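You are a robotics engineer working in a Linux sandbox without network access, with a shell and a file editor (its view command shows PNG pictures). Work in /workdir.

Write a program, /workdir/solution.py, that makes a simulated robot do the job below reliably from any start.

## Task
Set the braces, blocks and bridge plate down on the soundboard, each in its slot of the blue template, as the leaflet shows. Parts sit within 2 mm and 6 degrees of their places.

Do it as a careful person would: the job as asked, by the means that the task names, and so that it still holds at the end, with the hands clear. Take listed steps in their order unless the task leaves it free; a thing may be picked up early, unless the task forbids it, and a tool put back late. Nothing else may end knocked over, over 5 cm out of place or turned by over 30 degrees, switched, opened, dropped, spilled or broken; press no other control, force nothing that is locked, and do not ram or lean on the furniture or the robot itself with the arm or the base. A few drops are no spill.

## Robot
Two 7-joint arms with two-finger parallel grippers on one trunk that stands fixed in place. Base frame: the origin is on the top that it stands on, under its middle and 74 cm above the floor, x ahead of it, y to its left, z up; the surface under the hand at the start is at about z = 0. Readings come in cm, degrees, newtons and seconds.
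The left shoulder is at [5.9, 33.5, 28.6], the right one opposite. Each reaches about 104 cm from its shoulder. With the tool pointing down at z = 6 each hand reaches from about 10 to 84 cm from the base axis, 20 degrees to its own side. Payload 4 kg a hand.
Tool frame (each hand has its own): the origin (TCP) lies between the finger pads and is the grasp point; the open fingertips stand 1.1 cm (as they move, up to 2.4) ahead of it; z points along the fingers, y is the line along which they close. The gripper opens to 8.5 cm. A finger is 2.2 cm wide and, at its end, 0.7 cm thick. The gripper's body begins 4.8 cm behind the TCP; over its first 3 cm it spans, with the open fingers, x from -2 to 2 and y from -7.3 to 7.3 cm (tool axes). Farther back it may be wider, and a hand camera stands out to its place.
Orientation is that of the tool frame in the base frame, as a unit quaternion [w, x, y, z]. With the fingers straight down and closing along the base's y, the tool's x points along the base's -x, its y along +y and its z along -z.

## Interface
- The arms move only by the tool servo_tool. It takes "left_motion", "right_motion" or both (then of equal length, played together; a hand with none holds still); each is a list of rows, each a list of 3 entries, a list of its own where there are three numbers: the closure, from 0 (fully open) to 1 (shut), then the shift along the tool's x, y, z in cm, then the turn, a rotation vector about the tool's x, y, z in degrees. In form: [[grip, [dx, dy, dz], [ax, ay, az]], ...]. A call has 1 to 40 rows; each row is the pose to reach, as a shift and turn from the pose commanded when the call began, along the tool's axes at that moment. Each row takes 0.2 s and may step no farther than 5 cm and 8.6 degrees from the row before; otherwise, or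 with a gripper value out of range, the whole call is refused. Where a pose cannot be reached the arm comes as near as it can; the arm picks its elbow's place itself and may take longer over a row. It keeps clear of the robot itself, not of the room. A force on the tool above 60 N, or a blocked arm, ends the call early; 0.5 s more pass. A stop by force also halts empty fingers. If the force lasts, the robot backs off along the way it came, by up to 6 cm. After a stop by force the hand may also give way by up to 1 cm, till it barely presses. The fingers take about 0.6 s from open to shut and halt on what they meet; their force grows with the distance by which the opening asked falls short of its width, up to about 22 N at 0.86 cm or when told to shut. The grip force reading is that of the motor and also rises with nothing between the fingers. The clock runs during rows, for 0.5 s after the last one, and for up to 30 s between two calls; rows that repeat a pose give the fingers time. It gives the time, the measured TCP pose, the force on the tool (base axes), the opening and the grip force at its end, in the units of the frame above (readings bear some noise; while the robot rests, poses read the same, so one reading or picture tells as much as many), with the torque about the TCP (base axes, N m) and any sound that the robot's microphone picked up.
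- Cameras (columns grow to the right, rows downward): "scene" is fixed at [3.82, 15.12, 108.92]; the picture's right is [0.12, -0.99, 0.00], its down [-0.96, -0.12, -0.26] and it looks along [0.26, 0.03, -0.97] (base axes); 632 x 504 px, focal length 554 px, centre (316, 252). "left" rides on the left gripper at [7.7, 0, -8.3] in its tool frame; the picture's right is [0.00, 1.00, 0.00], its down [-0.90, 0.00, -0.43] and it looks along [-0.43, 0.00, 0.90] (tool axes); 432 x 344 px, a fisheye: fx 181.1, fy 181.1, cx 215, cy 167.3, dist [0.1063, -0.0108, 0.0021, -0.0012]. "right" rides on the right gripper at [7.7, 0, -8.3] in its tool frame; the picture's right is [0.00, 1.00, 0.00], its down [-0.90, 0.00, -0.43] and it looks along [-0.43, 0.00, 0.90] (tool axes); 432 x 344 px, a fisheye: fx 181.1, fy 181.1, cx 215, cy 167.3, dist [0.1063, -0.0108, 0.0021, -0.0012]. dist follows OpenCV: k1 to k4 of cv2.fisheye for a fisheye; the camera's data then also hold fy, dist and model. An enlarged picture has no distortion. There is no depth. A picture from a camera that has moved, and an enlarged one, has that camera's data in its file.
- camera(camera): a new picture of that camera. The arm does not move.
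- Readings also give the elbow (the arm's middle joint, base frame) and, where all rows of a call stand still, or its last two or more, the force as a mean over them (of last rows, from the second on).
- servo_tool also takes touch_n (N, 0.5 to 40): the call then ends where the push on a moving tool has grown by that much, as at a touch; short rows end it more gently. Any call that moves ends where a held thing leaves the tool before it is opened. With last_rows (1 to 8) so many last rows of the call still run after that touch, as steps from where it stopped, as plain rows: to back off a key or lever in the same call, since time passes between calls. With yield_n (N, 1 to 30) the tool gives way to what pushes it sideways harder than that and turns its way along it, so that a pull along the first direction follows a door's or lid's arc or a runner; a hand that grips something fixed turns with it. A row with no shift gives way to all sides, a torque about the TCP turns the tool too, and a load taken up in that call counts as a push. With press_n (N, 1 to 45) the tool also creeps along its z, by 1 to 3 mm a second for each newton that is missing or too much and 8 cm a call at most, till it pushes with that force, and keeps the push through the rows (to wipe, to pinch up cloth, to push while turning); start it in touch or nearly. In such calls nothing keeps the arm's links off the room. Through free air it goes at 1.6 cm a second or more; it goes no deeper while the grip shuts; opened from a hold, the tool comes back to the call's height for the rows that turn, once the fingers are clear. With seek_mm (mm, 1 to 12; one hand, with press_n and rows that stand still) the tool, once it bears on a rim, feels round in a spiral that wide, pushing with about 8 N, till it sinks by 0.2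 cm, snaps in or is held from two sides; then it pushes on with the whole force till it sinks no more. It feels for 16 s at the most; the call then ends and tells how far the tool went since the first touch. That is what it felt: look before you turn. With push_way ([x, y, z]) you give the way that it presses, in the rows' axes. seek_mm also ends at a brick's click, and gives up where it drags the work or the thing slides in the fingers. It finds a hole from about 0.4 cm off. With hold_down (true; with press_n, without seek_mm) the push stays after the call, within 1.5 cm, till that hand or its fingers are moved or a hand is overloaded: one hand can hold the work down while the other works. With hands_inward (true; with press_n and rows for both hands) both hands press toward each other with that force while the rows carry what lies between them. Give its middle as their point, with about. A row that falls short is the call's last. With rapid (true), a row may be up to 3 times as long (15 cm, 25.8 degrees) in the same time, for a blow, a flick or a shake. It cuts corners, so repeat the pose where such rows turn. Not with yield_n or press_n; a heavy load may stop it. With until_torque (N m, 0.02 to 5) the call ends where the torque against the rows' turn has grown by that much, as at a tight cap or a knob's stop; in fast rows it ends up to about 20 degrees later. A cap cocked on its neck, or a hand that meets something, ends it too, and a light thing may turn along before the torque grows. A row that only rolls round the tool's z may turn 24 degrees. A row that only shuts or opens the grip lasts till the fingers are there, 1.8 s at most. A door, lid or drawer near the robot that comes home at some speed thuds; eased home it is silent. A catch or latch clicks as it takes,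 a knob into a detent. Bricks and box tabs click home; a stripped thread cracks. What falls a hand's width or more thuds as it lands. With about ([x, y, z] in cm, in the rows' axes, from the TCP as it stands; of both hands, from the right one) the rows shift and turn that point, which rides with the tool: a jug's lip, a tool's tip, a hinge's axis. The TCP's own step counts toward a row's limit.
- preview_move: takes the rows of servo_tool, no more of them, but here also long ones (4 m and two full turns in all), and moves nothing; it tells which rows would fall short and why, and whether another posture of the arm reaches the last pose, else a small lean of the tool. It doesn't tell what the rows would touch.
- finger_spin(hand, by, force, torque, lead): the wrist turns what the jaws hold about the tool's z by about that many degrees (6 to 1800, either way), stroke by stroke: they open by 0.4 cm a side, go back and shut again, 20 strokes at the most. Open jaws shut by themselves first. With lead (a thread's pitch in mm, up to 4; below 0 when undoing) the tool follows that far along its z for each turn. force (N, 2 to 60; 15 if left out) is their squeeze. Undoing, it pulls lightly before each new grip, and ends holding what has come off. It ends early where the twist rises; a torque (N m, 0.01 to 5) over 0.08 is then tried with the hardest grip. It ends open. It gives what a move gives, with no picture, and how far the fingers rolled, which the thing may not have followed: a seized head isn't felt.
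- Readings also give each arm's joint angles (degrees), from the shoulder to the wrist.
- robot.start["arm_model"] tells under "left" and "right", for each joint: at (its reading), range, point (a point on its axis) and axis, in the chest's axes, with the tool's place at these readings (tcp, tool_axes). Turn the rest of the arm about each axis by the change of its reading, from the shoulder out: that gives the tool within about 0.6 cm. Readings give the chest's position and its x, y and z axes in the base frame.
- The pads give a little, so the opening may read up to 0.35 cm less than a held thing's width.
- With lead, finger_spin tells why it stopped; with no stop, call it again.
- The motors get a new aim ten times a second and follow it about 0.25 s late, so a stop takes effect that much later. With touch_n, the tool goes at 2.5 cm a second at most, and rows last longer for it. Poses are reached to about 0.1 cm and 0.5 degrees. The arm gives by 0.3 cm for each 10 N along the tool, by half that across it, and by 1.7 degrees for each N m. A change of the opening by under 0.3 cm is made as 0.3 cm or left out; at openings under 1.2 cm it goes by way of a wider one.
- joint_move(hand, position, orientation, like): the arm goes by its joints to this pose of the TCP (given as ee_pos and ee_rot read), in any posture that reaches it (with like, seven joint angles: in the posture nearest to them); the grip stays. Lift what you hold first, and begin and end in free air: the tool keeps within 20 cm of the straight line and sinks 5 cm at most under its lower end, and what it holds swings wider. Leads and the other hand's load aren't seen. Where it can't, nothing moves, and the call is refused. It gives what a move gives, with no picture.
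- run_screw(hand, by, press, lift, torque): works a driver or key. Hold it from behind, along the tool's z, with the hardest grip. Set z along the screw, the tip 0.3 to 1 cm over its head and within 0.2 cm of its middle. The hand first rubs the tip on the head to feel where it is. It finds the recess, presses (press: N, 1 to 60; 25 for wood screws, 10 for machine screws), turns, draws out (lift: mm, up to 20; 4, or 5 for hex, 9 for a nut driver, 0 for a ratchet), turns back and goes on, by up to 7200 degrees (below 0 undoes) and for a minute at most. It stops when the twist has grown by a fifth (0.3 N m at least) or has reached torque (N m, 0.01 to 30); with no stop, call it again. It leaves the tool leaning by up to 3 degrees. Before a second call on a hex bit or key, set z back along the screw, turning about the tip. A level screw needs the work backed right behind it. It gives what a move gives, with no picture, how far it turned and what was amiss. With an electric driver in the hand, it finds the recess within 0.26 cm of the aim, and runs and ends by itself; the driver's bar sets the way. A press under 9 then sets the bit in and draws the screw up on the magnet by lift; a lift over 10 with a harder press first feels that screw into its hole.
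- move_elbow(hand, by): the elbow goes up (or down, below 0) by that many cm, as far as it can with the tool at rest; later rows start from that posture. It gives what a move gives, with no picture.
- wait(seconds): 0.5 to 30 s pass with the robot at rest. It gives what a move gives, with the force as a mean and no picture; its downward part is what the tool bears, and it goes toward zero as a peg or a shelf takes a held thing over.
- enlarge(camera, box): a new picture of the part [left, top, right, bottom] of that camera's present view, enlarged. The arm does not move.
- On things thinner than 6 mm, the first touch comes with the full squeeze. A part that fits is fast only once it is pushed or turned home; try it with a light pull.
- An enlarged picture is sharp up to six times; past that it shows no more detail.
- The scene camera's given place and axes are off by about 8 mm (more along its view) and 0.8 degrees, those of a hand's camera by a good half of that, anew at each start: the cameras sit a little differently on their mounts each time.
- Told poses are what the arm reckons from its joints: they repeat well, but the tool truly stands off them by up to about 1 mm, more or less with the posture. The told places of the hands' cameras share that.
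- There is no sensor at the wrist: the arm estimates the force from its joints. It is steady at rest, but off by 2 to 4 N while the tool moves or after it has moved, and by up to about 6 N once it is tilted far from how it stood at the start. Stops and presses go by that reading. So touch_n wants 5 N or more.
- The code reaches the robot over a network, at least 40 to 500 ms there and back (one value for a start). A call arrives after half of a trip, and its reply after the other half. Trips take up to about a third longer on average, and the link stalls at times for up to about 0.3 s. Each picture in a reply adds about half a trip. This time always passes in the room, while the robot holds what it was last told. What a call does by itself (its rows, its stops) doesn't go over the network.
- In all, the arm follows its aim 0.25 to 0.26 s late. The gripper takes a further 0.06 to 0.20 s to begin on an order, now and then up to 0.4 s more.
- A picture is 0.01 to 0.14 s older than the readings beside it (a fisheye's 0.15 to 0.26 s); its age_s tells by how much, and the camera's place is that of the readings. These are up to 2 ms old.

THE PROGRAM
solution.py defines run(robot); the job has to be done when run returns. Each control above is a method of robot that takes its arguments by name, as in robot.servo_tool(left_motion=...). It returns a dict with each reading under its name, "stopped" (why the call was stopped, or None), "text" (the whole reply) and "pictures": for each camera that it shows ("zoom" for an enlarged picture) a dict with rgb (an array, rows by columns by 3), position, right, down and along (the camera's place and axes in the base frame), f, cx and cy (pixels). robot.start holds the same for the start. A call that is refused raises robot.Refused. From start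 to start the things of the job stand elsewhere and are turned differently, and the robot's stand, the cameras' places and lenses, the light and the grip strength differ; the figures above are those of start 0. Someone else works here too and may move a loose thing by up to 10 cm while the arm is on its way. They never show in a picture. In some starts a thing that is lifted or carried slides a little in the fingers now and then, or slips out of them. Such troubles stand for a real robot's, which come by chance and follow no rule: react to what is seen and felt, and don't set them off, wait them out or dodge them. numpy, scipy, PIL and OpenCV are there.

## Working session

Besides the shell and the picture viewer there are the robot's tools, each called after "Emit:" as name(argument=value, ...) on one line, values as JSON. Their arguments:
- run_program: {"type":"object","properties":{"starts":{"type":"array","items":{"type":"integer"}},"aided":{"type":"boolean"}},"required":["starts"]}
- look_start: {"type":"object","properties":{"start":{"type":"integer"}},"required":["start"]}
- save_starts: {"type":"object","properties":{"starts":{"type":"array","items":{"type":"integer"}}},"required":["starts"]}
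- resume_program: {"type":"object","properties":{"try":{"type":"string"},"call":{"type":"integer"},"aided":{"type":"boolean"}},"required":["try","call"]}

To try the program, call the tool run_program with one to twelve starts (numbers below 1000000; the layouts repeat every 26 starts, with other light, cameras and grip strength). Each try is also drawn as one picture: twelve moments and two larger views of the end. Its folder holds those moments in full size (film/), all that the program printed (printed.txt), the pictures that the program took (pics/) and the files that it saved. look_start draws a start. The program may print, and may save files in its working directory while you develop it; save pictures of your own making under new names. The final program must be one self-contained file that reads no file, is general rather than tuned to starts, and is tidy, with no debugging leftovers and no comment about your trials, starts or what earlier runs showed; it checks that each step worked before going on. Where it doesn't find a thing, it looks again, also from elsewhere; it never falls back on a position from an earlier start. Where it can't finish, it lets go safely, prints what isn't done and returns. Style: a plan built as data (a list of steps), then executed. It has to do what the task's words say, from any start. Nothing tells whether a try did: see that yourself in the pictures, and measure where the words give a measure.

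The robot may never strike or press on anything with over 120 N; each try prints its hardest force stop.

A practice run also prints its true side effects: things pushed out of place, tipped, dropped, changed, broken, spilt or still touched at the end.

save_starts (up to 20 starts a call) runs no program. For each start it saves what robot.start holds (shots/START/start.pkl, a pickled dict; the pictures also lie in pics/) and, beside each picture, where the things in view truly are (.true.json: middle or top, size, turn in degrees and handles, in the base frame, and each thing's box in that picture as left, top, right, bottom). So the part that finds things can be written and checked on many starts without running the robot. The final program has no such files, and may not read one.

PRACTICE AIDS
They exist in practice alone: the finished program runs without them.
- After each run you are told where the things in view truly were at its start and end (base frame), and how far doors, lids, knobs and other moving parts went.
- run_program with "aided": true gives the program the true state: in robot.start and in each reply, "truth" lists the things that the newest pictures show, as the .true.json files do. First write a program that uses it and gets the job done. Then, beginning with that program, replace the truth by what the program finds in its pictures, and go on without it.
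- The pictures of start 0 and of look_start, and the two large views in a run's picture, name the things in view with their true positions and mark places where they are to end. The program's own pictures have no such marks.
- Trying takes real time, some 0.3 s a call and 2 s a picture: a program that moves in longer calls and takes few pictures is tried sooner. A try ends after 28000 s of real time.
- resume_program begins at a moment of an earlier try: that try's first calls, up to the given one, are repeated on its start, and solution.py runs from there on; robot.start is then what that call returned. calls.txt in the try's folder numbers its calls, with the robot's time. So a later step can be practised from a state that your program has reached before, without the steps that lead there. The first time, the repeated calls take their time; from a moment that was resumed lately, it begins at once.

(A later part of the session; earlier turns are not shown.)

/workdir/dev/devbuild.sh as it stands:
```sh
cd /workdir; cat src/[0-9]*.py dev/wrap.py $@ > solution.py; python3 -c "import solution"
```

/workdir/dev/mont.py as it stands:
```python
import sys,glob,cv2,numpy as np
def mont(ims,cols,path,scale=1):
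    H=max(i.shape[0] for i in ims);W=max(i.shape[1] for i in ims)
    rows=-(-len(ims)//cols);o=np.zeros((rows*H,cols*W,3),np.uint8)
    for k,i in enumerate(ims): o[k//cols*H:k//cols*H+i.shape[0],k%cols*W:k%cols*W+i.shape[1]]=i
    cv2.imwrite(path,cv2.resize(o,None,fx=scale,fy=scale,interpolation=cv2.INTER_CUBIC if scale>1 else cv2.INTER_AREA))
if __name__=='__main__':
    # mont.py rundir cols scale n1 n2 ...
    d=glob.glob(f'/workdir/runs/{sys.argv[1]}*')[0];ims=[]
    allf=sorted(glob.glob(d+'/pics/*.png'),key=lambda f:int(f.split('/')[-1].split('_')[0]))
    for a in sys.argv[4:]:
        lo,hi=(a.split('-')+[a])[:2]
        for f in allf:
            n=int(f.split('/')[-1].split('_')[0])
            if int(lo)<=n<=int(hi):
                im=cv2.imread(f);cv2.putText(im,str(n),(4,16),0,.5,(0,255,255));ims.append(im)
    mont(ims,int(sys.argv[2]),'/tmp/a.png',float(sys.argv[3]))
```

Emit:
run_program(starts=[30,33,29], aided=true)

```text
start 30: the program ran to its end; ended at 869 s after 593 calls; force stops 0; side effects: none; picture: runs/041_start30/film.png
truly, at the start (base frame, cm): wide cross brace middle [37.6, 67.4, 0.8], turned 5.0 degrees; slim cross brace middle [41.7, 63.1, 0.8], turned 0.0 degrees; transverse bar middle [54.6, 77.0, 0.9], turned -176.0 degrees; long tone bar middle [36.6, 60.6, 0.7], turned -1.0 degrees; short tone bar middle [11.8, 47.6, 0.7], turned 167.0 degrees; short brace middle [18.9, 79.5, 0.7], turned 43.0 degrees; short brace middle [19.1, 71.2, 0.7], turned 156.0 degrees; short brace middle [53.3, 68.4, 0.7], turned -126.0 degrees; short brace middle [28.8, 55.4, 0.7], turned -45.0 degrees; short brace middle [21.2, 66.4, 0.7], turned -115.0 degrees; short brace middle [35.0, 80.1, 0.7], turned 123.0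 degrees; neck block middle [12.7, 67.2, 2.5], turned 171.0 degrees; tail block middle [36.0, 51.7, 2.5], turned -70.0 degrees; bridge plate middle [38.3, 72.4, 1.1], turned -89.0 degrees; bar magnet middle [37.4, -1.4, 1.8], turned -90.0 degrees; base plate middle [43.9, -1.4, 2.2], turned -90.0 degrees
truly, at the end (base frame, cm): wide cross brace middle [34.1, 30.4, 2.2], turned -45.0 degrees; slim cross brace middle [37.3, 30.4, 2.2], turned -135.0 degrees; transverse bar middle [35.7, 17.9, 2.3], turned 0.0 degrees; long tone bar middle [36.2, 38.5, 2.2], turned 12.0 degrees; short tone bar middle [34.4, 41.3, 2.2], turned -168.0 degrees; short brace middle [44.4, 33.6, 2.1], turned -45.0 degrees; short brace middle [31.5, 20.8, 2.1], turned 90.0 degrees; short brace middle [39.9, 20.7, 2.1], turned -90.0 degrees; short brace middle [29.7, 30.8, 2.1], turned -135.0 degrees; short brace middle [27.0, 33.6, 2.1], turned 45.0 degrees; short brace middle [41.7, 30.8, 2.1], turned 135.0 degrees; neck block middle [35.7, 14.7, 4.0], turned 90.0 degrees; tail block middle [35.7, 44.6, 4.0], turned -90.0 degrees; bridge plate middle [35.7, 34.2, 1.7], turned -90.0 degrees
Trouble: the short brace is not where it was.
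Trouble: the short brace slipped out of the fingers.
All parts sit in their slots.

start 33: the program ran to its end; ended at 1383 s after 791 calls; force stops 0; side effects: none; picture: runs/041_start33/film.png
truly, at the start (base frame, cm): wide cross brace middle [40.6, 26.2, 0.8], turned 3.0 degrees; slim cross brace middle [41.5, 22.2, 0.8], turned -2.0 degrees; transverse bar middle [42.9, 19.1, 0.9], turned 1.0 degrees; long tone bar middle [46.9, 38.5, 0.7], turned -13.0 degrees; short tone bar middle [31.9, 40.0, 0.7], turned 13.0 degrees; short brace middle [51.1, 16.0, 0.7], turned -13.0 degrees; short brace middle [10.5, 4.1, 0.7], turned 48.0 degrees; short brace middle [38.8, 12.3, 0.7], turned -120.0 degrees; short brace middle [29.9, 17.4, 0.7], turned 143.0 degrees; short brace middle [22.4, 36.9, 0.7], turned -48.0 degrees; short brace middle [19.9, 31.9, 0.7], turned -174.0 degrees; neck block middle [21.3, 23.9, 2.5], turned 63.0 degrees; tail block middle [31.0, 31.9, 2.5], turned 54.0 degrees; bridge plate middle [43.2, 32.6, 1.1], turned -84.0 degrees; leaflet middle [64.7, 1.5, 13.3], turned -89.0 degrees; plate rest middle [43.2, 32.6, 0.4], turned -84.0 degrees
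truly, at the end (base frame, cm): wide cross brace middle [34.1, -9.6, 2.2], turned -45.0 degrees; slim cross brace middle [37.4, -9.6, 2.2], turned -135.0 degrees; transverse bar middle [35.8, -22.1, 2.3], turned 0.0 degrees; long tone bar middle [36.2, -1.5, 2.2], turned -169.0 degrees; short tone bar middle [34.4, 1.3, 2.2], turned -169.0 degrees; short brace middle [39.8, -19.2, 2.1], turned -90.0 degrees; short brace middle [31.5, -19.2, 2.1], turned -90.0 degrees; short brace middle [29.7, -9.2, 2.1], turned 45.0 degrees; short brace middle [41.7, -9.2, 2.1], turned 135.0 degrees; short brace middle [27.0, -6.4, 2.1], turned -135.0 degrees; short brace middle [44.4, -6.5, 2.1], turned 135.0 degrees; neck block middle [35.7, -25.3, 4.0], turned 90.0 degrees; tail block middle [35.7, 4.7, 4.0], turned 90.0 degrees; bridge plate middle [35.7, -5.8, 1.7], turned -90.0 degrees
Trouble: the short brace slipped out of the fingers.
Trouble: the short brace does not go into its slot.
Trouble: the short brace slipped out of the fingers.
Trouble: the short brace slipped out of the fingers.
Trouble: the transverse bar does not look as it did.
All parts sit in their slots.

start 29: the program ran to its end; ended at 1060 s after 717 calls; force stops 0; side effects: none; picture: runs/041_start29/film.png
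truly, at the start (base frame, cm): wide cross brace middle [35.2, 26.4, 0.8], turned 4.0 degrees; slim cross brace middle [39.7, 23.1, 0.8], turned 0.0 degrees; transverse bar middle [39.5, 17.9, 0.9], turned 0.0 degrees; long tone bar middle [37.3, 12.2, 0.7], turned 17.0 degrees; short tone bar middle [16.6, 39.5, 0.7], turned -30.0 degrees; short brace middle [23.9, 31.8, 0.7], turned -123.0 degrees; short brace middle [56.8, 32.3, 0.7], turned 150.0 degrees; short brace middle [18.2, 11.6, 0.7], turned 155.0 degrees; short brace middle [50.7, 7.7, 0.7], turned 148.0 degrees; short brace middle [33.0, 40.5, 0.7], turned -37.0 degrees; short brace middle [56.2, 36.7, 0.7], turned -104.0 degrees; neck block middle [11.2, 1.7, 2.5], turned 87.0 degrees; tail block middle [5.3, 20.6, 2.5], turned 105.0 degrees; bridge plate middle [40.3, 32.7, 1.1], turned -94.0 degrees; leaflet middle [64.1, 2.3, 13.3], turned -90.0 degrees; plate rest middle [40.3, 32.7, 0.4], turned -94.0 degrees
truly, at the end (base frame, cm): wide cross brace middle [34.1, -9.6, 2.2], turned -45.0 degrees; slim cross brace middle [37.3, -9.6, 2.2], turned -135.0 degrees; transverse bar middle [35.7, -22.1, 2.3], turned 0.0 degrees; long tone bar middle [36.2, -1.5, 2.2], turned 11.0 degrees; short tone bar middle [34.4, 1.3, 2.2], turned -169.0 degrees; short brace middle [31.6, -19.2, 2.1], turned -90.0 degrees; short brace middle [41.7, -9.2, 2.1], turned 135.0 degrees; short brace middle [39.8, -19.3, 2.1], turned 90.0 degrees; short brace middle [29.7, -9.2, 2.1], turned -135.0 degrees; short brace middle [44.4, -6.5, 2.1], turned -45.0 degrees; neck block middle [35.7, -25.2, 4.0], turned 90.0 degrees; tail block middle [35.7, 4.6, 4.0], turned 90.0 degrees; bridge plate middle [35.7, -5.7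, 1.7], turned -90.0 degrees
Trouble: the bridge plate does not sit in its slot.
Trouble: the short brace does not look as it did.
Trouble: there is no room for the fingers at the short brace.
Trouble: there is no room for the fingers at the short brace.
Trouble: there is no room for the fingers at the short brace.
Trouble: there is no room for the fingers at the short brace.
Trouble: the short brace had to be dragged clear.
Trouble: the neck block is not where it was.
All parts sit in their slots.
```

View /workdir/runs/041_start29/film.png

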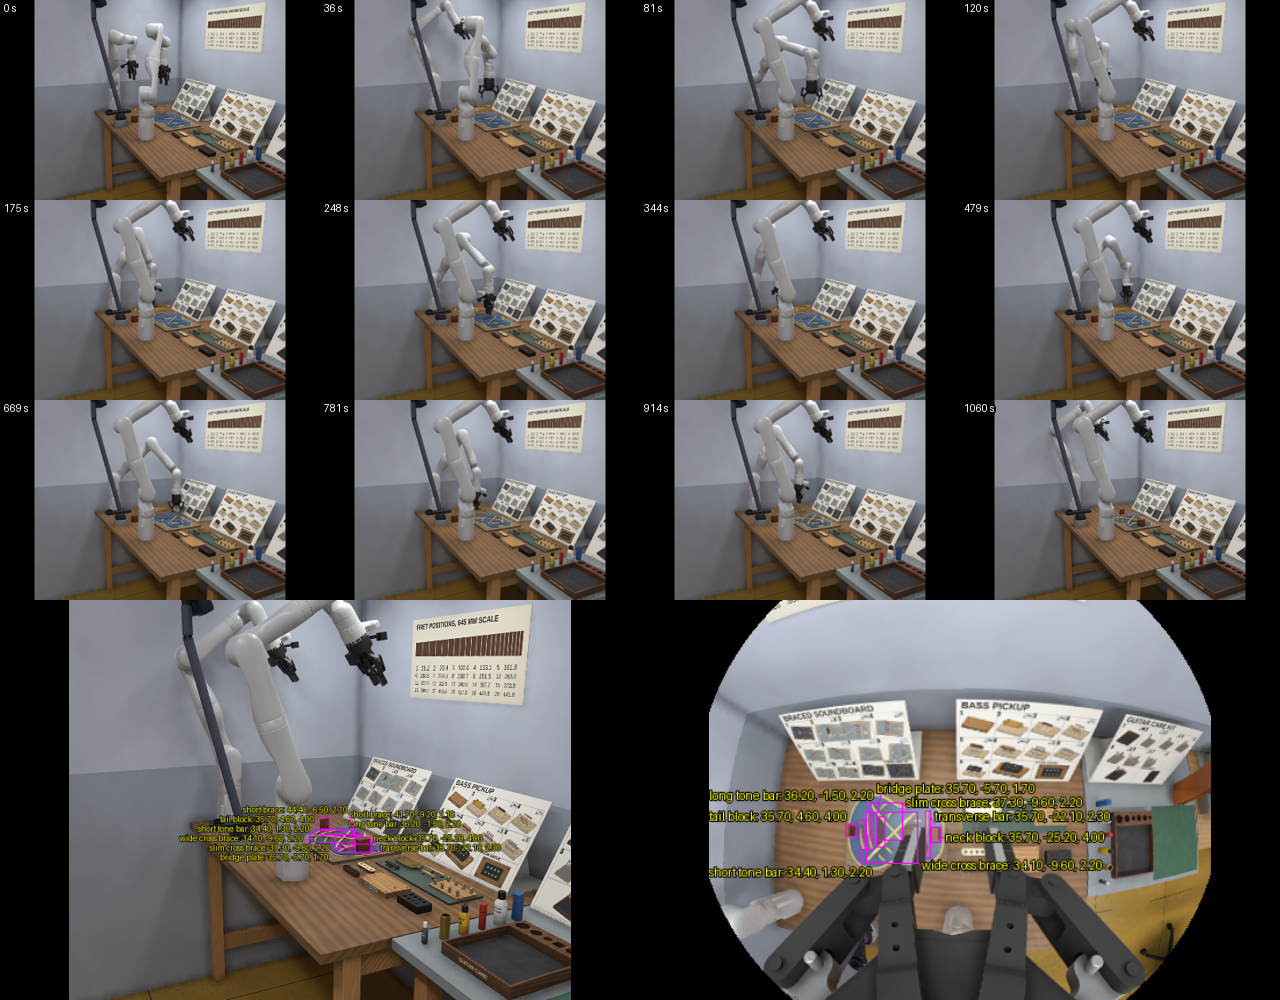

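```bash
cd /workdir; ls runs/041_start29 runs/041_start29/film; ls runs/041_start29/pics | tail -6
```

```text
runs/041_start29:
calls.txt
film
film.png
pics
printed.txt
solution.py

runs/041_start29/film:
00_0s.png
01_36s.png
02_81s.png
03_120s.png
04_175s.png
05_248s.png
06_344s.png
07_479s.png
08_669s.png
09_781s.png
10_914s.png
11_1060s.png
766_zoom.json
766_zoom.png
769_zoom.json
769_zoom.png
772_zoom.json
772_zoom.png
```

```bash
cd /workdir; python3 - <<'EOF'
import cv2,numpy as np,glob
fs=sorted(glob.glob('runs/041_start29/pics/*zoom.png'))[-2:]
print(fs)
ims=[cv2.imread(f) for f in fs];print([i.shape for i in ims])
cv2.imwrite('/tmp/a.png',np.hstack([cv2.resize(i,(560,560)) for i in ims]))
EOF
```

```text
['runs/041_start29/pics/769_zoom.png', 'runs/041_start29/pics/772_zoom.png']
[(432, 432, 3), (432, 432, 3)]
```

View /tmp/a.png

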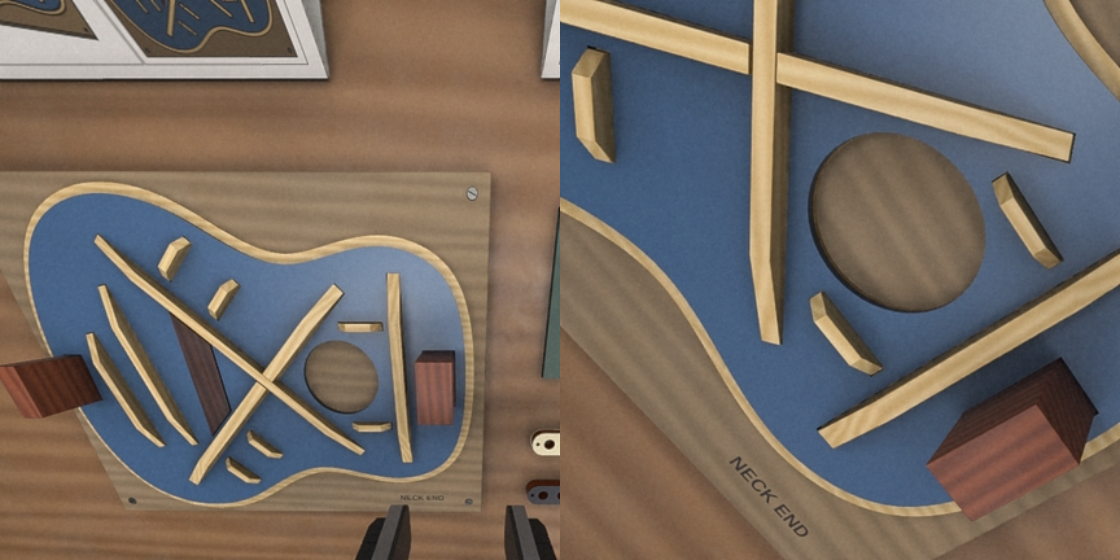

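Emit:
run_program(starts=[100,101,102,103,104,105,106,107,108,109,110,111])

```text
start 100: the program ran to its end; ended at 938 s after 593 calls; force stops 0; side effects: none; picture: runs/042_start100/film.png
truly, at the start (base frame, cm): wide cross brace middle [31.6, 26.0, 0.8], turned 0.0 degrees; slim cross brace middle [33.8, 9.4, 0.8], turned -179.0 degrees; transverse bar middle [33.7, 22.2, 0.9], turned -2.0 degrees; long tone bar middle [46.5, 17.8, 0.7], turned 9.0 degrees; short tone bar middle [23.4, 18.2, 0.7], turned -13.0 degrees; short brace middle [30.6, 30.2, 0.7], turned 166.0 degrees; short brace middle [17.4, 4.5, 0.7], turned -178.0 degrees; short brace middle [40.8, 36.1, 0.7], turned 112.0 degrees; short brace middle [31.1, 34.3, 0.7], turned -33.0 degrees; short brace middle [16.3, 22.7, 0.7], turned 57.0 degrees; short brace middle [41.6, 12.6, 0.7], turned -10.0 degrees; neck block middle [47.0, 37.6, 2.5], turned 167.0 degrees; tail block middle [17.0, 39.9, 2.5], turned -1.0 degrees; bridge plate middle [47.9, 30.7, 1.1], turned -97.0 degrees; plate rest middle [47.9, 30.7, 0.4], turned -97.0 degrees; leaflet middle [64.7, 2.7, 13.3], turned -90.0 degrees
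truly, at the end (base frame, cm): wide cross brace middle [34.1, -9.6, 2.2], turned -45.0 degrees; slim cross brace middle [37.3, -9.6, 2.2], turned -135.0 degrees; transverse bar middle [35.7, -22.1, 2.3], turned 0.0 degrees; long tone bar middle [36.2, -1.5, 2.2], turned 12.0 degrees; short tone bar middle [34.4, 1.3, 2.2], turned 11.0 degrees; short brace middle [44.4, -6.5, 2.1], turned 135.0 degrees; short brace middle [31.6, -19.3, 2.1], turned -90.0 degrees; short brace middle [27.0, -6.5, 2.1], turned 45.0 degrees; short brace middle [29.7, -9.2, 2.1], turned -135.0 degrees; short brace middle [41.6, -9.2, 2.1], turned -45.0 degrees; short brace middle [39.9, -19.3, 2.1], turned -90.0 degrees; neck block middle [35.7, -25.3, 4.0], turned 90.0 degrees; tail block middle [35.7, 4.6, 4.0], turned 90.0 degrees; bridge plate middle [35.7, -5.8, 1.7], turned -90.0 degrees
All parts sit in their slots.

start 101: the program ran to its end; ended at 946 s after 612 calls; force stops 0; side effects: none; picture: runs/042_start101/film.png
truly, at the start (base frame, cm): wide cross brace middle [39.3, 36.0, 0.8], turned -2.0 degrees; slim cross brace middle [39.7, 33.1, 0.8], turned 0.0 degrees; transverse bar middle [40.9, 28.1, 0.9], turned -15.0 degrees; long tone bar middle [31.5, 50.8, 0.7], turned 7.0 degrees; short tone bar middle [14.5, 21.5, 0.7], turned 100.0 degrees; short brace middle [29.3, 40.2, 0.7], turned -13.0 degrees; short brace middle [9.4, 16.3, 0.7], turned 74.0 degrees; short brace middle [32.3, 46.2, 0.7], turned 34.0 degrees; short brace middle [30.2, 23.6, 0.7], turned 81.0 degrees; short brace middle [57.3, 42.7, 0.7], turned 28.0 degrees; short brace middle [20.7, 33.5, 0.7], turned -31.0 degrees; neck block middle [12.3, 48.8, 2.5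], turned -27.0 degrees; tail block middle [3.5, 21.1, 2.5], turned 71.0 degrees; bridge plate middle [39.5, 41.5, 1.1], turned -98.0 degrees; plate rest middle [39.5, 41.5, 0.4], turned -98.0 degrees; leaflet middle [64.3, 15.5, 13.3], turned -92.0 degrees
truly, at the end (base frame, cm): wide cross brace middle [34.1, 0.4, 2.2], turned -45.0 degrees; slim cross brace middle [37.3, 0.3, 2.2], turned -135.0 degrees; transverse bar middle [35.7, -12.1, 2.3], turned 0.0 degrees; long tone bar middle [36.2, 8.5, 2.2], turned 11.0 degrees; short tone bar middle [34.4, 11.3, 2.2], turned -168.0 degrees; short brace middle [44.4, 3.5, 2.1], turned -45.0 degrees; short brace middle [31.5, -9.3, 2.1], turned 90.0 degrees; short brace middle [29.7, 0.9, 2.1], turned -135.0 degrees; short brace middle [39.9, -9.3, 2.1], turned 90.0 degrees; short brace middle [27.0, 3.5, 2.1], turned 45.0 degrees; short brace middle [41.6, 0.8, 2.1], turned -45.0 degrees; neck block middle [35.7, -15.3, 4.0], turned -90.0 degrees; tail block middle [35.7, 14.6, 4.0], turned 91.0 degrees; bridge plate middle [35.7, 4.2, 1.7], turned -90.0 degrees
Trouble: there is no room for the fingers at the short brace.
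Trouble: there is no room for the fingers at the short brace.
Trouble: there is no room for the fingers at the short brace.
All parts sit in their slots.

start 102: the program ran to its end; ended at 1071 s after 590 calls; force stops 0; side effects: none; picture: runs/042_start102/film.png
truly, at the start (base frame, cm): wide cross brace middle [39.9, 26.9, 0.8], turned 7.0 degrees; slim cross brace middle [39.7, 23.1, 0.8], turned 0.0 degrees; transverse bar middle [1.8, 16.5, 0.9], turned -123.0 degrees; long tone bar middle [36.9, 15.6, 0.7], turned -178.0 degrees; short tone bar middle [22.9, 16.6, 0.7], turned 17.0 degrees; short brace middle [24.2, 26.5, 0.7], turned -29.0 degrees; short brace middle [38.7, 11.4, 0.7], turned -18.0 degrees; short brace middle [13.0, 3.8, 0.7], turned -139.0 degrees; short brace middle [50.5, 37.9, 0.7], turned -180.0 degrees; short brace middle [54.3, 33.2, 0.7], turned -149.0 degrees; short brace middle [36.9, 41.5, 0.7], turned 149.0 degrees; neck block middle [27.3, 38.9, 2.5], turned 134.0 degrees; tail block middle [16.6, 36.1, 2.5], turned -59.0 degrees; bridge plate middle [39.5, 33.7, 1.1], turned -93.0 degrees; plate rest middle [39.5, 33.7, 0.4], turned -93.0 degrees; leaflet middle [63.2, 1.8, 13.3], turned -89.0 degrees
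truly, at the end (base frame, cm): wide cross brace middle [34.1, -9.6, 2.2], turned -45.0 degrees; slim cross brace middle [37.3, -9.7, 2.2], turned -135.0 degrees; transverse bar middle [35.7, -22.1, 2.3], turned -180.0 degrees; long tone bar middle [36.2, -1.5, 2.2], turned -169.0 degrees; short tone bar middle [34.4, 1.3, 2.2], turned 12.0 degrees; short brace middle [41.7, -9.2, 2.1], turned 135.0 degrees; short brace middle [39.9, -19.3, 2.1], turned -90.0 degrees; short brace middle [31.6, -19.3, 2.1], turned -90.0 degrees; short brace middle [27.0, -6.5, 2.1], turned 45.0 degrees; short brace middle [44.4, -6.5, 2.1], turned 135.0 degrees; short brace middle [29.7, -9.2, 2.1], turned -135.0 degrees; neck block middle [35.7, -25.3, 4.0], turned -90.0 degrees; tail block middle [35.7, 4.6, 4.0], turned 90.0 degrees; bridge plate middle [35.7, -5.8, 1.7], turned -90.0 degrees
All parts sit in their slots.

start 103: the program ran to its end; ended at 984 s after 662 calls; force stops 0; side effects: none; picture: runs/042_start103/film.png
truly, at the start (base frame, cm): wide cross brace middle [41.0, 27.4, 0.8], turned 4.0 degrees; slim cross brace middle [39.7, 23.1, 0.8], turned 0.0 degrees; transverse bar middle [38.5, 19.4, 0.9], turned -5.0 degrees; long tone bar middle [51.0, 14.2, 0.7], turned -91.0 degrees; short tone bar middle [19.1, 16.0, 0.7], turned 84.0 degrees; short brace middle [22.9, 18.9, 0.7], turned 82.0 degrees; short brace middle [21.8, 30.2, 0.7], turned 8.0 degrees; short brace middle [23.6, 35.0, 0.7], turned 70.0 degrees; short brace middle [50.7, 35.9, 0.7], turned -7.0 degrees; short brace middle [29.5, 36.7, 0.7], turned 137.0 degrees; short brace middle [45.4, 11.1, 0.7], turned 156.0 degrees; neck block middle [32.8, 14.4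, 2.5], turned 4.0 degrees; tail block middle [10.9, 19.5, 2.5], turned -53.0 degrees; bridge plate middle [39.7, 32.3, 1.1], turned -90.0 degrees; leaflet middle [64.7, 2.7, 13.3], turned -90.0 degrees; plate rest middle [39.7, 32.3, 0.4], turned -90.0 degrees
truly, at the end (base frame, cm): wide cross brace middle [34.1, -9.6, 2.2], turned -45.0 degrees; slim cross brace middle [37.3, -9.7, 2.2], turned -135.0 degrees; transverse bar middle [35.7, -22.1, 2.3], turned 0.0 degrees; long tone bar middle [36.2, -1.5, 2.2], turned -169.0 degrees; short tone bar middle [34.4, 1.3, 2.2], turned 12.0 degrees; short brace middle [29.7, -9.2, 2.1], turned 45.0 degrees; short brace middle [31.6, -19.3, 2.1], turned -90.0 degrees; short brace middle [44.4, -6.5, 2.1], turned -45.0 degrees; short brace middle [41.7, -9.2, 2.1], turned -45.0 degrees; short brace middle [27.0, -6.5, 2.1], turned 45.0 degrees; short brace middle [39.9, -19.3, 2.1], turned 90.0 degrees; neck block middle [35.7, -25.3, 4.0], turned -90.0 degrees; tail block middle [35.7, 4.6, 4.0], turned -89.0 degrees; bridge plate middle [35.7, -5.8, 1.7], turned -90.0 degrees
Trouble: the short brace slipped out of the fingers.
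Trouble: there is no room for the fingers at the short brace.
Trouble: the short brace slipped out of the fingers.
Trouble: the tail block slipped out of the fingers.
All parts sit in their slots.

start 104: the program ran to its end; ended at 1444 s after 817 calls; force stops 0; side effects: none; picture: runs/042_start104/film.png
truly, at the start (base frame, cm): wide cross brace middle [54.9, 50.3, 0.8], turned -176.0 degrees; slim cross brace middle [47.1, 33.1, 0.8], turned 6.0 degrees; transverse bar middle [41.2, 28.6, 0.9], turned 5.0 degrees; long tone bar middle [36.9, 24.3, 0.7], turned -6.0 degrees; short tone bar middle [7.1, 46.7, 0.7], turned -133.0 degrees; short brace middle [51.7, 9.5, 0.7], turned 95.0 degrees; short brace middle [21.8, 30.3, 0.7], turned -173.0 degrees; short brace middle [25.3, 34.7, 0.7], turned -39.0 degrees; short brace middle [28.7, 46.5, 0.7], turned 26.0 degrees; short brace middle [32.5, 20.6, 0.7], turned 29.0 degrees; short brace middle [27.9, 30.7, 0.7], turned -22.0 degrees; neck block middle [52.8, 41.1, 2.5], turned 39.0 degrees; tail block middle [22.5, 21.7, 2.5], turned -53.0 degrees; bridge plate middle [37.7, 42.0, 1.1], turned -87.0 degrees; plate rest middle [37.7, 42.0, 0.4], turned -87.0 degrees; leaflet middle [64.6, 7.4, 13.3], turned -90.0 degrees
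truly, at the end (base frame, cm): wide cross brace middle [34.1, 0.4, 2.2], turned -45.0 degrees; slim cross brace middle [37.3, 0.3, 2.2], turned -135.0 degrees; transverse bar middle [35.7, -12.1, 2.3], turned 0.0 degrees; long tone bar middle [36.2, 8.5, 2.2], turned 11.0 degrees; short tone bar middle [34.4, 11.3, 2.2], turned 11.0 degrees; short brace middle [39.9, -9.3, 2.1], turned 90.0 degrees; short brace middle [41.7, 0.8, 2.1], turned 135.0 degrees; short brace middle [44.4, 3.5, 2.1], turned -45.0 degrees; short brace middle [29.8, 0.8, 2.1], turned 45.0 degrees; short brace middle [27.0, 3.5, 2.1], turned -135.0 degrees; short brace middle [31.6, -9.3, 2.1], turned -90.0 degrees; neck block middle [35.7, -15.3, 4.0], turned 90.0 degrees; tail block middle [35.7, 14.6, 4.0], turned -90.0 degrees; bridge plate middle [35.7, 4.2, 1.7], turned -90.0 degrees
Trouble: the short brace slipped out of the fingers.
Trouble: the short brace does not go into its slot.
Trouble: the short tone bar does not go into its slot.
Trouble: the neck block does not go into its slot.
All parts sit in their slots.

start 105: the program ran to its end; ended at 1801 s after 1174 calls; force stops 0; side effects: none; picture: runs/042_start105/film.png
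truly, at the start (base frame, cm): wide cross brace middle [45.8, 25.9, 0.8], turned 4.0 degrees; slim cross brace middle [48.0, 38.9, 0.8], turned 170.0 degrees; transverse bar middle [43.2, 19.4, 0.9], turned 1.0 degrees; long tone bar middle [45.8, 15.9, 0.7], turned -1.0 degrees; short tone bar middle [22.5, 31.7, 0.7], turned -140.0 degrees; short brace middle [46.9, 22.2, 0.7], turned 171.0 degrees; short brace middle [6.0, 17.3, 0.7], turned 147.0 degrees; short brace middle [23.8, 12.6, 0.7], turned 11.0 degrees; short brace middle [33.0, 12.2, 0.7], turned 137.0 degrees; short brace middle [43.6, 11.3, 0.7], turned 113.0 degrees; short brace middle [25.9, 22.2, 0.7], turned -137.0 degrees; neck block middle [6.7, 24.5, 2.5], turned -76.0 degrees; tail block middle [31.5, 17.6, 2.5], turned -75.0 degrees; bridge plate middle [46.2, 30.6, 1.1], turned -92.0 degrees; leaflet middle [64.5, -1.1, 13.3], turned -90.0 degrees; cream coil middle [29.5, -38.2, 0.7], turned -90.0 degrees
truly, at the end (base frame, cm): wide cross brace middle [34.1, -9.6, 2.2], turned -45.0 degrees; slim cross brace middle [37.3, -9.6, 2.2], turned -135.0 degrees; transverse bar middle [35.7, -22.1, 2.3], turned 0.0 degrees; long tone bar middle [36.3, -1.5, 2.2], turned 11.0 degrees; short tone bar middle [34.4, 1.3, 2.2], turned -168.0 degrees; short brace middle [44.4, -6.4, 2.1], turned 135.0 degrees; short brace middle [27.0, -6.4, 2.1], turned 45.0 degrees; short brace middle [41.7, -9.2, 2.1], turned -45.0 degrees; short brace middle [31.5, -19.3, 2.1], turned 90.0 degrees; short brace middle [39.9, -19.3, 2.1], turned 90.0 degrees; short brace middle [29.7, -9.2, 2.1], turned -135.0 degrees; neck block middle [6.6, -3.7, 1.3], turned -96.0 degrees; tail block middle [35.7,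 4.6, 4.0], turned -90.0 degrees; bridge plate middle [35.7, -5.8, 1.7], turned -90.0 degrees
Trouble: there is no room for the fingers at the short brace.
Trouble: the neck block slipped out of the fingers.
Not done: neck block

start 106: the program ran to its end; ended at 566 s after 336 calls; force stops 0; side effects: none; picture: runs/042_start106/film.png
truly, at the start (base frame, cm): wide cross brace middle [24.7, 62.0, 0.8], turned 0.0 degrees; slim cross brace middle [-12.8, 44.8, 0.8], turned -90.0 degrees; transverse bar middle [27.9, 54.6, 0.9], turned 9.0 degrees; long tone bar middle [27.9, 59.4, 0.7], turned -3.0 degrees; short tone bar middle [4.2, 65.8, 0.7], turned -3.0 degrees; short brace middle [10.9, 72.8, 0.7], turned 175.0 degrees; short brace middle [34.9, 67.2, 0.7], turned 161.0 degrees; short brace middle [4.2, 48.2, 0.7], turned -175.0 degrees; short brace middle [27.7, 48.6, 0.7], turned -104.0 degrees; short brace middle [0.8, 44.2, 0.7], turned -45.0 degrees; short brace middle [25.3, 74.7, 0.7], turned 13.0 degrees; neck block middle [21.7, 48.0, 2.5], turned 43.0 degrees; tail block middle [4.6, 71.4, 2.5], turned 154.0 degrees; bridge plate middle [22.2, 66.9, 1.1], turned -81.0 degrees; leaflet middle [48.9, 37.1, 13.3], turned -87.0 degrees; plate rest middle [22.2, 66.9, 0.4], turned -81.0 degrees
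truly, at the end (base frame, cm): wide cross brace middle [24.7, 62.0, 0.8], turned 0.0 degrees; slim cross brace middle [-12.8, 44.8, 0.8], turned -90.0 degrees; transverse bar middle [27.9, 54.6, 0.9], turned 9.0 degrees; long tone bar middle [27.9, 59.4, 0.7], turned -3.0 degrees; short tone bar middle [4.2, 65.8, 0.7], turned -3.0 degrees; short brace middle [14.7, 25.8, 2.1], turned -135.0 degrees; short brace middle [29.4, 28.5, 2.1], turned 135.0 degrees; short brace middle [24.9, 15.8, 2.1], turned 91.0 degrees; short brace middle [12.0, 28.5, 2.1], turned 45.0 degrees; neck block middle [21.7, 48.0, 2.5], turned 43.0 degrees; tail block middle [4.6, 71.4, 2.5], turned 154.0 degrees; bridge plate middle [20.7, 29.2, 1.7], turned -90.0 degrees
Trouble: the robot's own foot stands in the slot of the wide cross brace.
Not done: wide cross brace, slim cross brace, long tone bar, short tone bar, transverse bar, tail block, neck block

start 107: the program ran to its end; ended at 910 s after 598 calls; force stops 0; side effects: none; picture: runs/042_start107/film.png
truly, at the start (base frame, cm): wide cross brace middle [35.2, 26.4, 0.8], turned 4.0 degrees; slim cross brace middle [39.7, 23.1, 0.8], turned 0.0 degrees; transverse bar middle [39.5, 17.9, 0.9], turned 0.0 degrees; long tone bar middle [37.3, 12.2, 0.7], turned 17.0 degrees; short tone bar middle [16.6, 39.5, 0.7], turned -30.0 degrees; short brace middle [23.9, 31.8, 0.7], turned -123.0 degrees; short brace middle [56.8, 32.2, 0.7], turned 150.0 degrees; short brace middle [18.2, 11.6, 0.7], turned 155.0 degrees; short brace middle [50.7, 7.7, 0.7], turned 148.0 degrees; short brace middle [33.0, 40.5, 0.7], turned -37.0 degrees; short brace middle [56.2, 36.7, 0.7], turned -104.0 degrees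; neck block middle [11.3, 1.7, 2.5], turned 86.0 degrees; tail block middle [5.3, 20.6, 2.5], turned 105.0 degrees; bridge plate middle [40.3, 32.7, 1.1], turned -94.0 degrees; leaflet middle [64.1, 2.3, 13.3], turned -90.0 degrees
truly, at the end (base frame, cm): wide cross brace middle [34.1, -9.6, 2.2], turned -45.0 degrees; slim cross brace middle [37.3, -9.7, 2.2], turned -135.0 degrees; transverse bar middle [35.7, -22.1, 2.3], turned 0.0 degrees; long tone bar middle [36.2, -1.5, 2.2], turned 11.0 degrees; short tone bar middle [34.4, 1.3, 2.2], turned -169.0 degrees; short brace middle [31.5, -19.2, 2.1], turned -90.0 degrees; short brace middle [41.7, -9.2, 2.1], turned 135.0 degrees; short brace middle [39.8, -19.3, 2.1], turned 90.0 degrees; short brace middle [27.0, -6.5, 2.1], turned 45.0 degrees; short brace middle [29.7, -9.2, 2.1], turned -135.0 degrees; short brace middle [44.4, -6.5, 2.1], turned -44.0 degrees; neck block middle [35.7, -25.3, 4.0], turned 90.0 degrees; tail block middle [35.7, 4.6, 4.0], turned 90.0 degrees; bridge plate middle [35.8, -5.8, 1.7], turned -90.0 degrees
Trouble: the short brace does not look as it did.
Trouble: there is no room for the fingers at the short brace.
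Trouble: there is no room for the fingers at the short brace.
All parts sit in their slots.

start 108: the program ran to its end; ended at 2884 s after 2003 calls; force stops 0; side effects: none; picture: runs/042_start108/film.png
truly, at the start (base frame, cm): wide cross brace middle [37.6, 67.4, 0.8], turned 5.0 degrees; slim cross brace middle [41.7, 63.1, 0.8], turned 0.0 degrees; transverse bar middle [54.6, 77.0, 0.9], turned -176.0 degrees; long tone bar middle [36.6, 60.6, 0.7], turned 0.0 degrees; short tone bar middle [11.8, 47.6, 0.7], turned 167.0 degrees; short brace middle [18.9, 79.5, 0.7], turned 43.0 degrees; short brace middle [19.1, 71.2, 0.7], turned 156.0 degrees; short brace middle [53.3, 68.4, 0.7], turned -126.0 degrees; short brace middle [28.8, 55.4, 0.7], turned -45.0 degrees; short brace middle [21.2, 66.4, 0.7], turned -115.0 degrees; short brace middle [35.0, 80.1, 0.7], turned 123.0 degrees; neck block middle [12.7, 67.2, 2.5], turned 171.0 degrees; tail block middle [36.0, 51.7, 2.5], turned -70.0 degrees; bridge plate middle [38.3, 72.4, 1.1], turned -89.0 degrees; bar magnet middle [37.4, -1.4, 1.8], turned -90.0 degrees; base plate middle [43.9, -1.4, 2.2], turned -90.0 degrees
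truly, at the end (base frame, cm): wide cross brace middle [34.0, 30.3, 2.2], turned -45.0 degrees; slim cross brace middle [20.1, 54.1, 0.8], turned 0.0 degrees; transverse bar middle [54.6, 77.0, 0.9], turned -176.0 degrees; long tone bar middle [36.6, 60.6, 0.7], turned 0.0 degrees; short tone bar middle [11.8, 47.6, 0.7], turned 167.0 degrees; short brace middle [29.6, 30.8, 2.1], turned -135.0 degrees; short brace middle [31.5, 20.8, 2.1], turned 90.0 degrees; short brace middle [41.7, 30.8, 2.1], turned 135.0 degrees; short brace middle [39.8, 20.7, 2.1], turned -90.0 degrees; short brace middle [27.0, 33.5, 2.1], turned 45.0 degrees; short brace middle [44.3, 33.5, 2.1], turned 135.0 degrees; neck block middle [12.7, 67.2, 2.5], turned 171.0 degrees; tail block middle [36.0, 51.7, 2.5], turned -70.0 degrees; bridge plate middle [35.7, 34.2, 1.7], turned -90.0 degrees
Trouble: the bridge plate slipped out of the fingers.
Trouble: the short brace slipped out of the fingers.
Trouble: the slim cross brace does not go into its slot.
Trouble: the wide cross brace has come out of its slot.
Trouble: the wide cross brace slipped out of the fingers.
Trouble: the bridge plate has come out of its slot.
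Trouble: the fingers met something at the bridge plate.
Trouble: the fingers missed the bridge plate.
Trouble: the fingers missed the slim cross brace.
Trouble: the fingers met something at the bridge plate.
Trouble: the bridge plate had to be dragged clear.
Trouble: the fingers met something at the bridge plate.
Trouble: the fingers met something at the bridge plate.
Trouble: the fingers met something at the bridge plate.
Trouble: the fingers met something at the bridge plate.
Trouble: the bridge plate had to be dragged clear.
Trouble: the slim cross brace does not look as it did.
Trouble: the fingers met something at the bridge plate.
Trouble: the fingers missed the wide cross brace.
Trouble: the fingers met something at the bridge plate.
Trouble: the slim cross brace had to be dragged clear.
Trouble: the fingers missed the slim cross brace.
Trouble: the fingers met something at the bridge plate.
Trouble: the fingers met something at the bridge plate.
Trouble: the fingers met something at the bridge plate.
Trouble: the bridge plate had to be dragged clear.
Trouble: the fingers met something at the bridge plate.
Trouble: the fingers met something at the bridge plate.
Not done: bridge plate, wide cross brace, slim cross brace, long tone bar, short tone bar, transverse bar, tail block, neck block

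start 109: the program ran to its end; ended at 1189 s after 683 calls; force stops 0; side effects: none; picture: runs/042_start109/film.png
truly, at the start (base frame, cm): wide cross brace middle [42.4, 27.7, 0.8], turned 4.0 degrees; slim cross brace middle [27.7, 22.3, 0.8], turned 0.0 degrees; transverse bar middle [40.2, 19.4, 0.9], turned 0.0 degrees; long tone bar middle [45.6, 13.5, 0.7], turned -9.0 degrees; short tone bar middle [12.4, 15.7, 0.7], turned -18.0 degrees; short brace middle [49.4, 9.1, 0.7], turned -19.0 degrees; short brace middle [21.3, 18.9, 0.7], turned 5.0 degrees; short brace middle [19.6, 32.3, 0.7], turned -96.0 degrees; short brace middle [26.2, 35.6, 0.7], turned -103.0 degrees; short brace middle [17.2, -2.2, 0.7], turned -158.0 degrees; short brace middle [23.4, 28.1, 0.7], turned 141.0 degrees; neck block middle [58.6, 31.6, 2.5], turned 137.0 degrees; tail block middle [34.5, 12.5, 2.5], turned -179.0 degrees; bridge plate middle [45.1, 35.6, 1.1], turned -106.0 degrees; plate rest middle [45.1, 35.6, 0.4], turned -106.0 degrees; leaflet middle [64.2, 3.0, 13.3], turned -90.0 degrees
truly, at the end (base frame, cm): wide cross brace middle [34.1, -9.6, 2.2], turned -45.0 degrees; slim cross brace middle [37.3, -9.6, 2.2], turned -135.0 degrees; transverse bar middle [35.7, -22.1, 2.3], turned 0.0 degrees; long tone bar middle [36.2, -1.5, 2.2], turned 11.0 degrees; short tone bar middle [34.4, 1.3, 2.2], turned 12.0 degrees; short brace middle [31.5, -19.3, 2.1], turned -90.0 degrees; short brace middle [27.0, -6.5, 2.1], turned -135.0 degrees; short brace middle [29.7, -9.2, 2.1], turned -135.0 degrees; short brace middle [44.4, -6.5, 2.1], turned -45.0 degrees; short brace middle [39.9, -19.3, 2.1], turned -90.0 degrees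; short brace middle [41.7, -9.2, 2.1], turned 135.0 degrees; neck block middle [35.7, -25.3, 4.0], turned -90.0 degrees; tail block middle [35.7, 4.6, 4.0], turned 90.0 degrees; bridge plate middle [35.7, -5.8, 1.7], turned -90.0 degrees
Trouble: the short brace slipped out of the fingers.
Trouble: the tail block slipped out of the fingers.
Trouble: the neck block does not go into its slot.
All parts sit in their slots.

start 110: the program ran to its end; ended at 1001 s after 654 calls; force stops 0; side effects: none; picture: runs/042_start110/film.png
truly, at the start (base frame, cm): wide cross brace middle [38.6, 18.8, 0.8], turned 0.0 degrees; slim cross brace middle [37.1, 23.6, 0.8], turned 0.0 degrees; transverse bar middle [42.5, 11.3, 0.9], turned -10.0 degrees; long tone bar middle [43.5, 15.6, 0.7], turned 6.0 degrees; short tone bar middle [49.9, 36.0, 0.7], turned 138.0 degrees; short brace middle [16.1, 26.0, 0.7], turned -178.0 degrees; short brace middle [26.3, 28.2, 0.7], turned -130.0 degrees; short brace middle [5.0, 16.3, 0.7], turned 82.0 degrees; short brace middle [14.9, 3.1, 0.7], turned -11.0 degrees; short brace middle [10.8, 26.3, 0.7], turned -176.0 degrees; short brace middle [34.6, 37.4, 0.7], turned 166.0 degrees; neck block middle [12.3, 15.1, 2.5], turned -109.0 degrees; tail block middle [21.7, 33.2, 2.5], turned -77.0 degrees; bridge plate middle [39.6, 30.2, 1.1], turned -127.0 degrees; leaflet middle [64.2, 0.2, 13.3], turned -92.0 degrees; plate rest middle [39.6, 30.2, 0.4], turned -127.0 degrees
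truly, at the end (base frame, cm): wide cross brace middle [34.1, -9.6, 2.2], turned -45.0 degrees; slim cross brace middle [37.4, -9.6, 2.2], turned -135.0 degrees; transverse bar middle [35.7, -22.1, 2.3], turned 0.0 degrees; long tone bar middle [36.2, -1.5, 2.2], turned 11.0 degrees; short tone bar middle [34.4, 1.3, 2.2], turned 12.0 degrees; short brace middle [44.4, -6.4, 2.1], turned 135.0 degrees; short brace middle [41.7, -9.2, 2.1], turned 135.0 degrees; short brace middle [31.5, -19.3, 2.1], turned 90.0 degrees; short brace middle [39.9, -19.3, 2.1], turned 90.0 degrees; short brace middle [29.7, -9.1, 2.1], turned 45.0 degrees; short brace middle [27.1, -6.5, 2.1], turned 45.0 degrees; neck block middle [35.7, -25.3, 4.0], turned -90.0 degrees; tail block middle [35.7, 4.6, 4.0], turned 90.0 degrees; bridge plate middle [35.7, -5.8, 1.7], turned -90.0 degrees
Trouble: the bridge plate slipped out of the fingers.
Trouble: the bridge plate slipped out of the fingers.
All parts sit in their slots.

start 111: the program ran to its end; ended at 1171 s after 744 calls; force stops 0; side effects: none; picture: runs/042_start111/film.png
truly, at the start (base frame, cm): wide cross brace middle [40.6, 26.2, 0.8], turned 3.0 degrees; slim cross brace middle [41.5, 22.2, 0.8], turned -2.0 degrees; transverse bar middle [42.9, 19.1, 0.9], turned 1.0 degrees; long tone bar middle [46.9, 38.5, 0.7], turned -13.0 degrees; short tone bar middle [31.9, 40.0, 0.7], turned 13.0 degrees; short brace middle [51.1, 16.0, 0.7], turned -13.0 degrees; short brace middle [10.5, 4.1, 0.7], turned 48.0 degrees; short brace middle [38.8, 12.3, 0.7], turned -120.0 degrees; short brace middle [29.9, 17.4, 0.7], turned 143.0 degrees; short brace middle [22.4, 36.9, 0.7], turned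 -48.0 degrees; short brace middle [19.9, 31.9, 0.7], turned -174.0 degrees; neck block middle [21.3, 23.9, 2.5], turned 63.0 degrees; tail block middle [31.0, 31.9, 2.5], turned 54.0 degrees; bridge plate middle [43.2, 32.6, 1.1], turned -84.0 degrees; leaflet middle [64.7, 1.5, 13.3], turned -89.0 degrees; plate rest middle [43.2, 32.6, 0.4], turned -84.0 degrees
truly, at the end (base frame, cm): wide cross brace middle [34.1, -9.6, 2.2], turned -45.0 degrees; slim cross brace middle [37.3, -9.6, 2.2], turned -135.0 degrees; transverse bar middle [35.7, -22.1, 2.3], turned 0.0 degrees; long tone bar middle [36.2, -1.5, 2.2], turned -169.0 degrees; short tone bar middle [34.4, 1.3, 2.2], turned -169.0 degrees; short brace middle [41.7, -9.1, 2.1], turned -45.0 degrees; short brace middle [31.6, -19.3, 2.1], turned 90.0 degrees; short brace middle [39.9, -19.2, 2.1], turned -90.0 degrees; short brace middle [44.4, -6.5, 2.1], turned 135.0 degrees; short brace middle [27.0, -6.5, 2.1], turned -135.0 degrees; short brace middle [29.7, -9.2, 2.1], turned -135.0 degrees; neck block middle [35.8, -25.2, 4.0], turned 90.0 degrees; tail block middle [35.6, 4.6, 4.0], turned -90.0 degrees; bridge plate middle [35.7, -5.7, 1.7], turned -90.0 degrees
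Trouble: the short brace slipped out of the fingers.
Trouble: there is no room for the fingers at the tail block.
Trouble: the tail block does not go into its slot.
Trouble: the neck block does not go into its slot.
All parts sit in their slots.
```

```bash
cd /workdir; cp solution.py /tmp/final_v1.py; sh dev/devbuild.sh; cat dev/tsum.sh dev/l.sh dev/lg.py; head -c 600 runs/042_start108/calls.txt
```

```text
cd /workdir; for d in runs/$1*; do echo "== $(basename $d) $(grep -E 'Not done|All parts|CRASH' $d/printed.txt | cut -c1-60)"; grep -E "Trouble|BENCH" $d/printed.txt | sed -E 's/^\[([0-9]+) [0-9]+s\] (Trouble: )?(the )?/\1 /; s/ out of the fingers//; s/ cross brace//; s/does not look as it did/LOOK/; s/is not where it was/MOVED/; s/there is no room for the fingers at the/NOROOM/; s/BENCH DROP ([a-z ]*).*/DROP \1/; s/short brace/sb/; s/ tone bar/-t/; s/had to be dragged clear/DRAG/; s/does not go into its slot/NOGO/; s/ block//; s/\.$//' | awk '/DROP/{d=1;print;next} /slipped/&&d{d=0;next} {print}' | cut -c1-48 | tr '\n' '|'; echo; done
# long log: dev/l.sh RUN from to [width]
awk -v a=$2 -v b=$3 '{c=substr($1,2)+0} c>=a&&c<=b' /workdir/runs/$1/printed.txt | grep -v "^ *$\|template \[\|template None" | sed 's/servo_tool//; s/STOP stopped in row//; s/; the commanded pose.*//; s/np\.//g; s/: the force on the tool changed.*//' | cut -c1-${4:-130}
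import pickle,sys,glob
sys.path.insert(0,'/workdir');sys.path.insert(0,'/workdir/dev')
exec(''.join(open(f).read() for f in sorted(glob.glob('/workdir/src/[0-9]*.py'))))
from mont import mont
np.set_printoptions(precision=2,suppress=True,linewidth=220)
SH={s.shape.name:s.shape for s in PLAN}
def rundir(run):
    return sorted(glob.glob(f'/workdir/runs/{run}*'))[0]
def load(run):
    out={}
    for e in pickle.load(open(rundir(run)+'/log.pkl','rb')):
        c=Camera.__new__(Camera);c.offset,c.gains=e['offset'],e['gains']
        v=View(e['picture'],c,e['tool']);v.hidden=np.unpackbits(e['hidden'])[:v.rgb[...,0].size].reshape(v.rgb.shape[:2]);v.e=e;out[e['call']]=v
    return out
def img(v,mask=True):
    im=v.rgb.clip(0,255).astype(np.uint8)[...,::-1].copy()
    if mask: im[(grown(v.hidden,1)-v.hidden)>0]=(255,0,255)
    cv2.putText(im,str(v.e['call']),(4,16),0,.5,(0,255,255));return im
def draw(im,v,corners,col=(0,255,0)):
    cv2.polylines(im,[(v.outline(corners).clip(-9999,9999)*8).astype(np.int32)],True,col,1,cv2.LINE_AA,3)
def dots(im,px,col=(0,0,255)):
    for p in px: cv2.circle(im,tuple((p*8).astype(int).tolist()),8,col,-1,cv2.LINE_AA,3)
if __name__=='__main__' and sys.argv[0].endswith('lg.py'):
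    V=load(sys.argv[1]);ims=[]
    for a in sys.argv[4:]:
        lo,hi=(a.split('-')+[a])[:2]
        for k,v in V.items():
            if int(lo)<=k<=int(hi):
                im=img(v);ims.append(im)
                if v.e['load']: draw(im,v,move(v.tool@v.e['held'],SH[v.e['load']].corners))
                for n,f,*_ in v.e["loose"]:
                    if local(v.eye,f[:3,3])[2]>5: draw(im,v,move(f,SH[n].corners),(255,255,0))
    mont(ims,int(sys.argv[2]),'/tmp/a.png',float(sys.argv[3]))
1 3.7 s joint_move
2 6.7 s joint_move
3 12.6 s joint_move
4 18.3 s joint_move
5 22.0 s joint_move
6 23.1 s wait
7 23.1 s enlarge
8 26.9 s joint_move
9 27.9 s wait
10 28.0 s enlarge
11 33.5 s joint_move
12 34.6 s wait
13 34.7 s enlarge
14 40.4 s joint_move
15 41.4 s wait
16 41.5 s enlarge
17 48.4 s joint_move
18 52.2 s joint_move
19 56.4 s joint_move
20 60.6 s joint_move
21 61.7 s wait
22 61.8 s enlarge
23 66.0 s joint_move
24 67.1 s wait
25 67.2 s enlarge
26 72.4 s joint_move
27 73.5 s wait
28 73.6 s enlarge
29 80.4 s joint_move
30 81.5 s wait
31 81.6 s enlarge
32 85.4 s joint_move
33 87.3 s j
```

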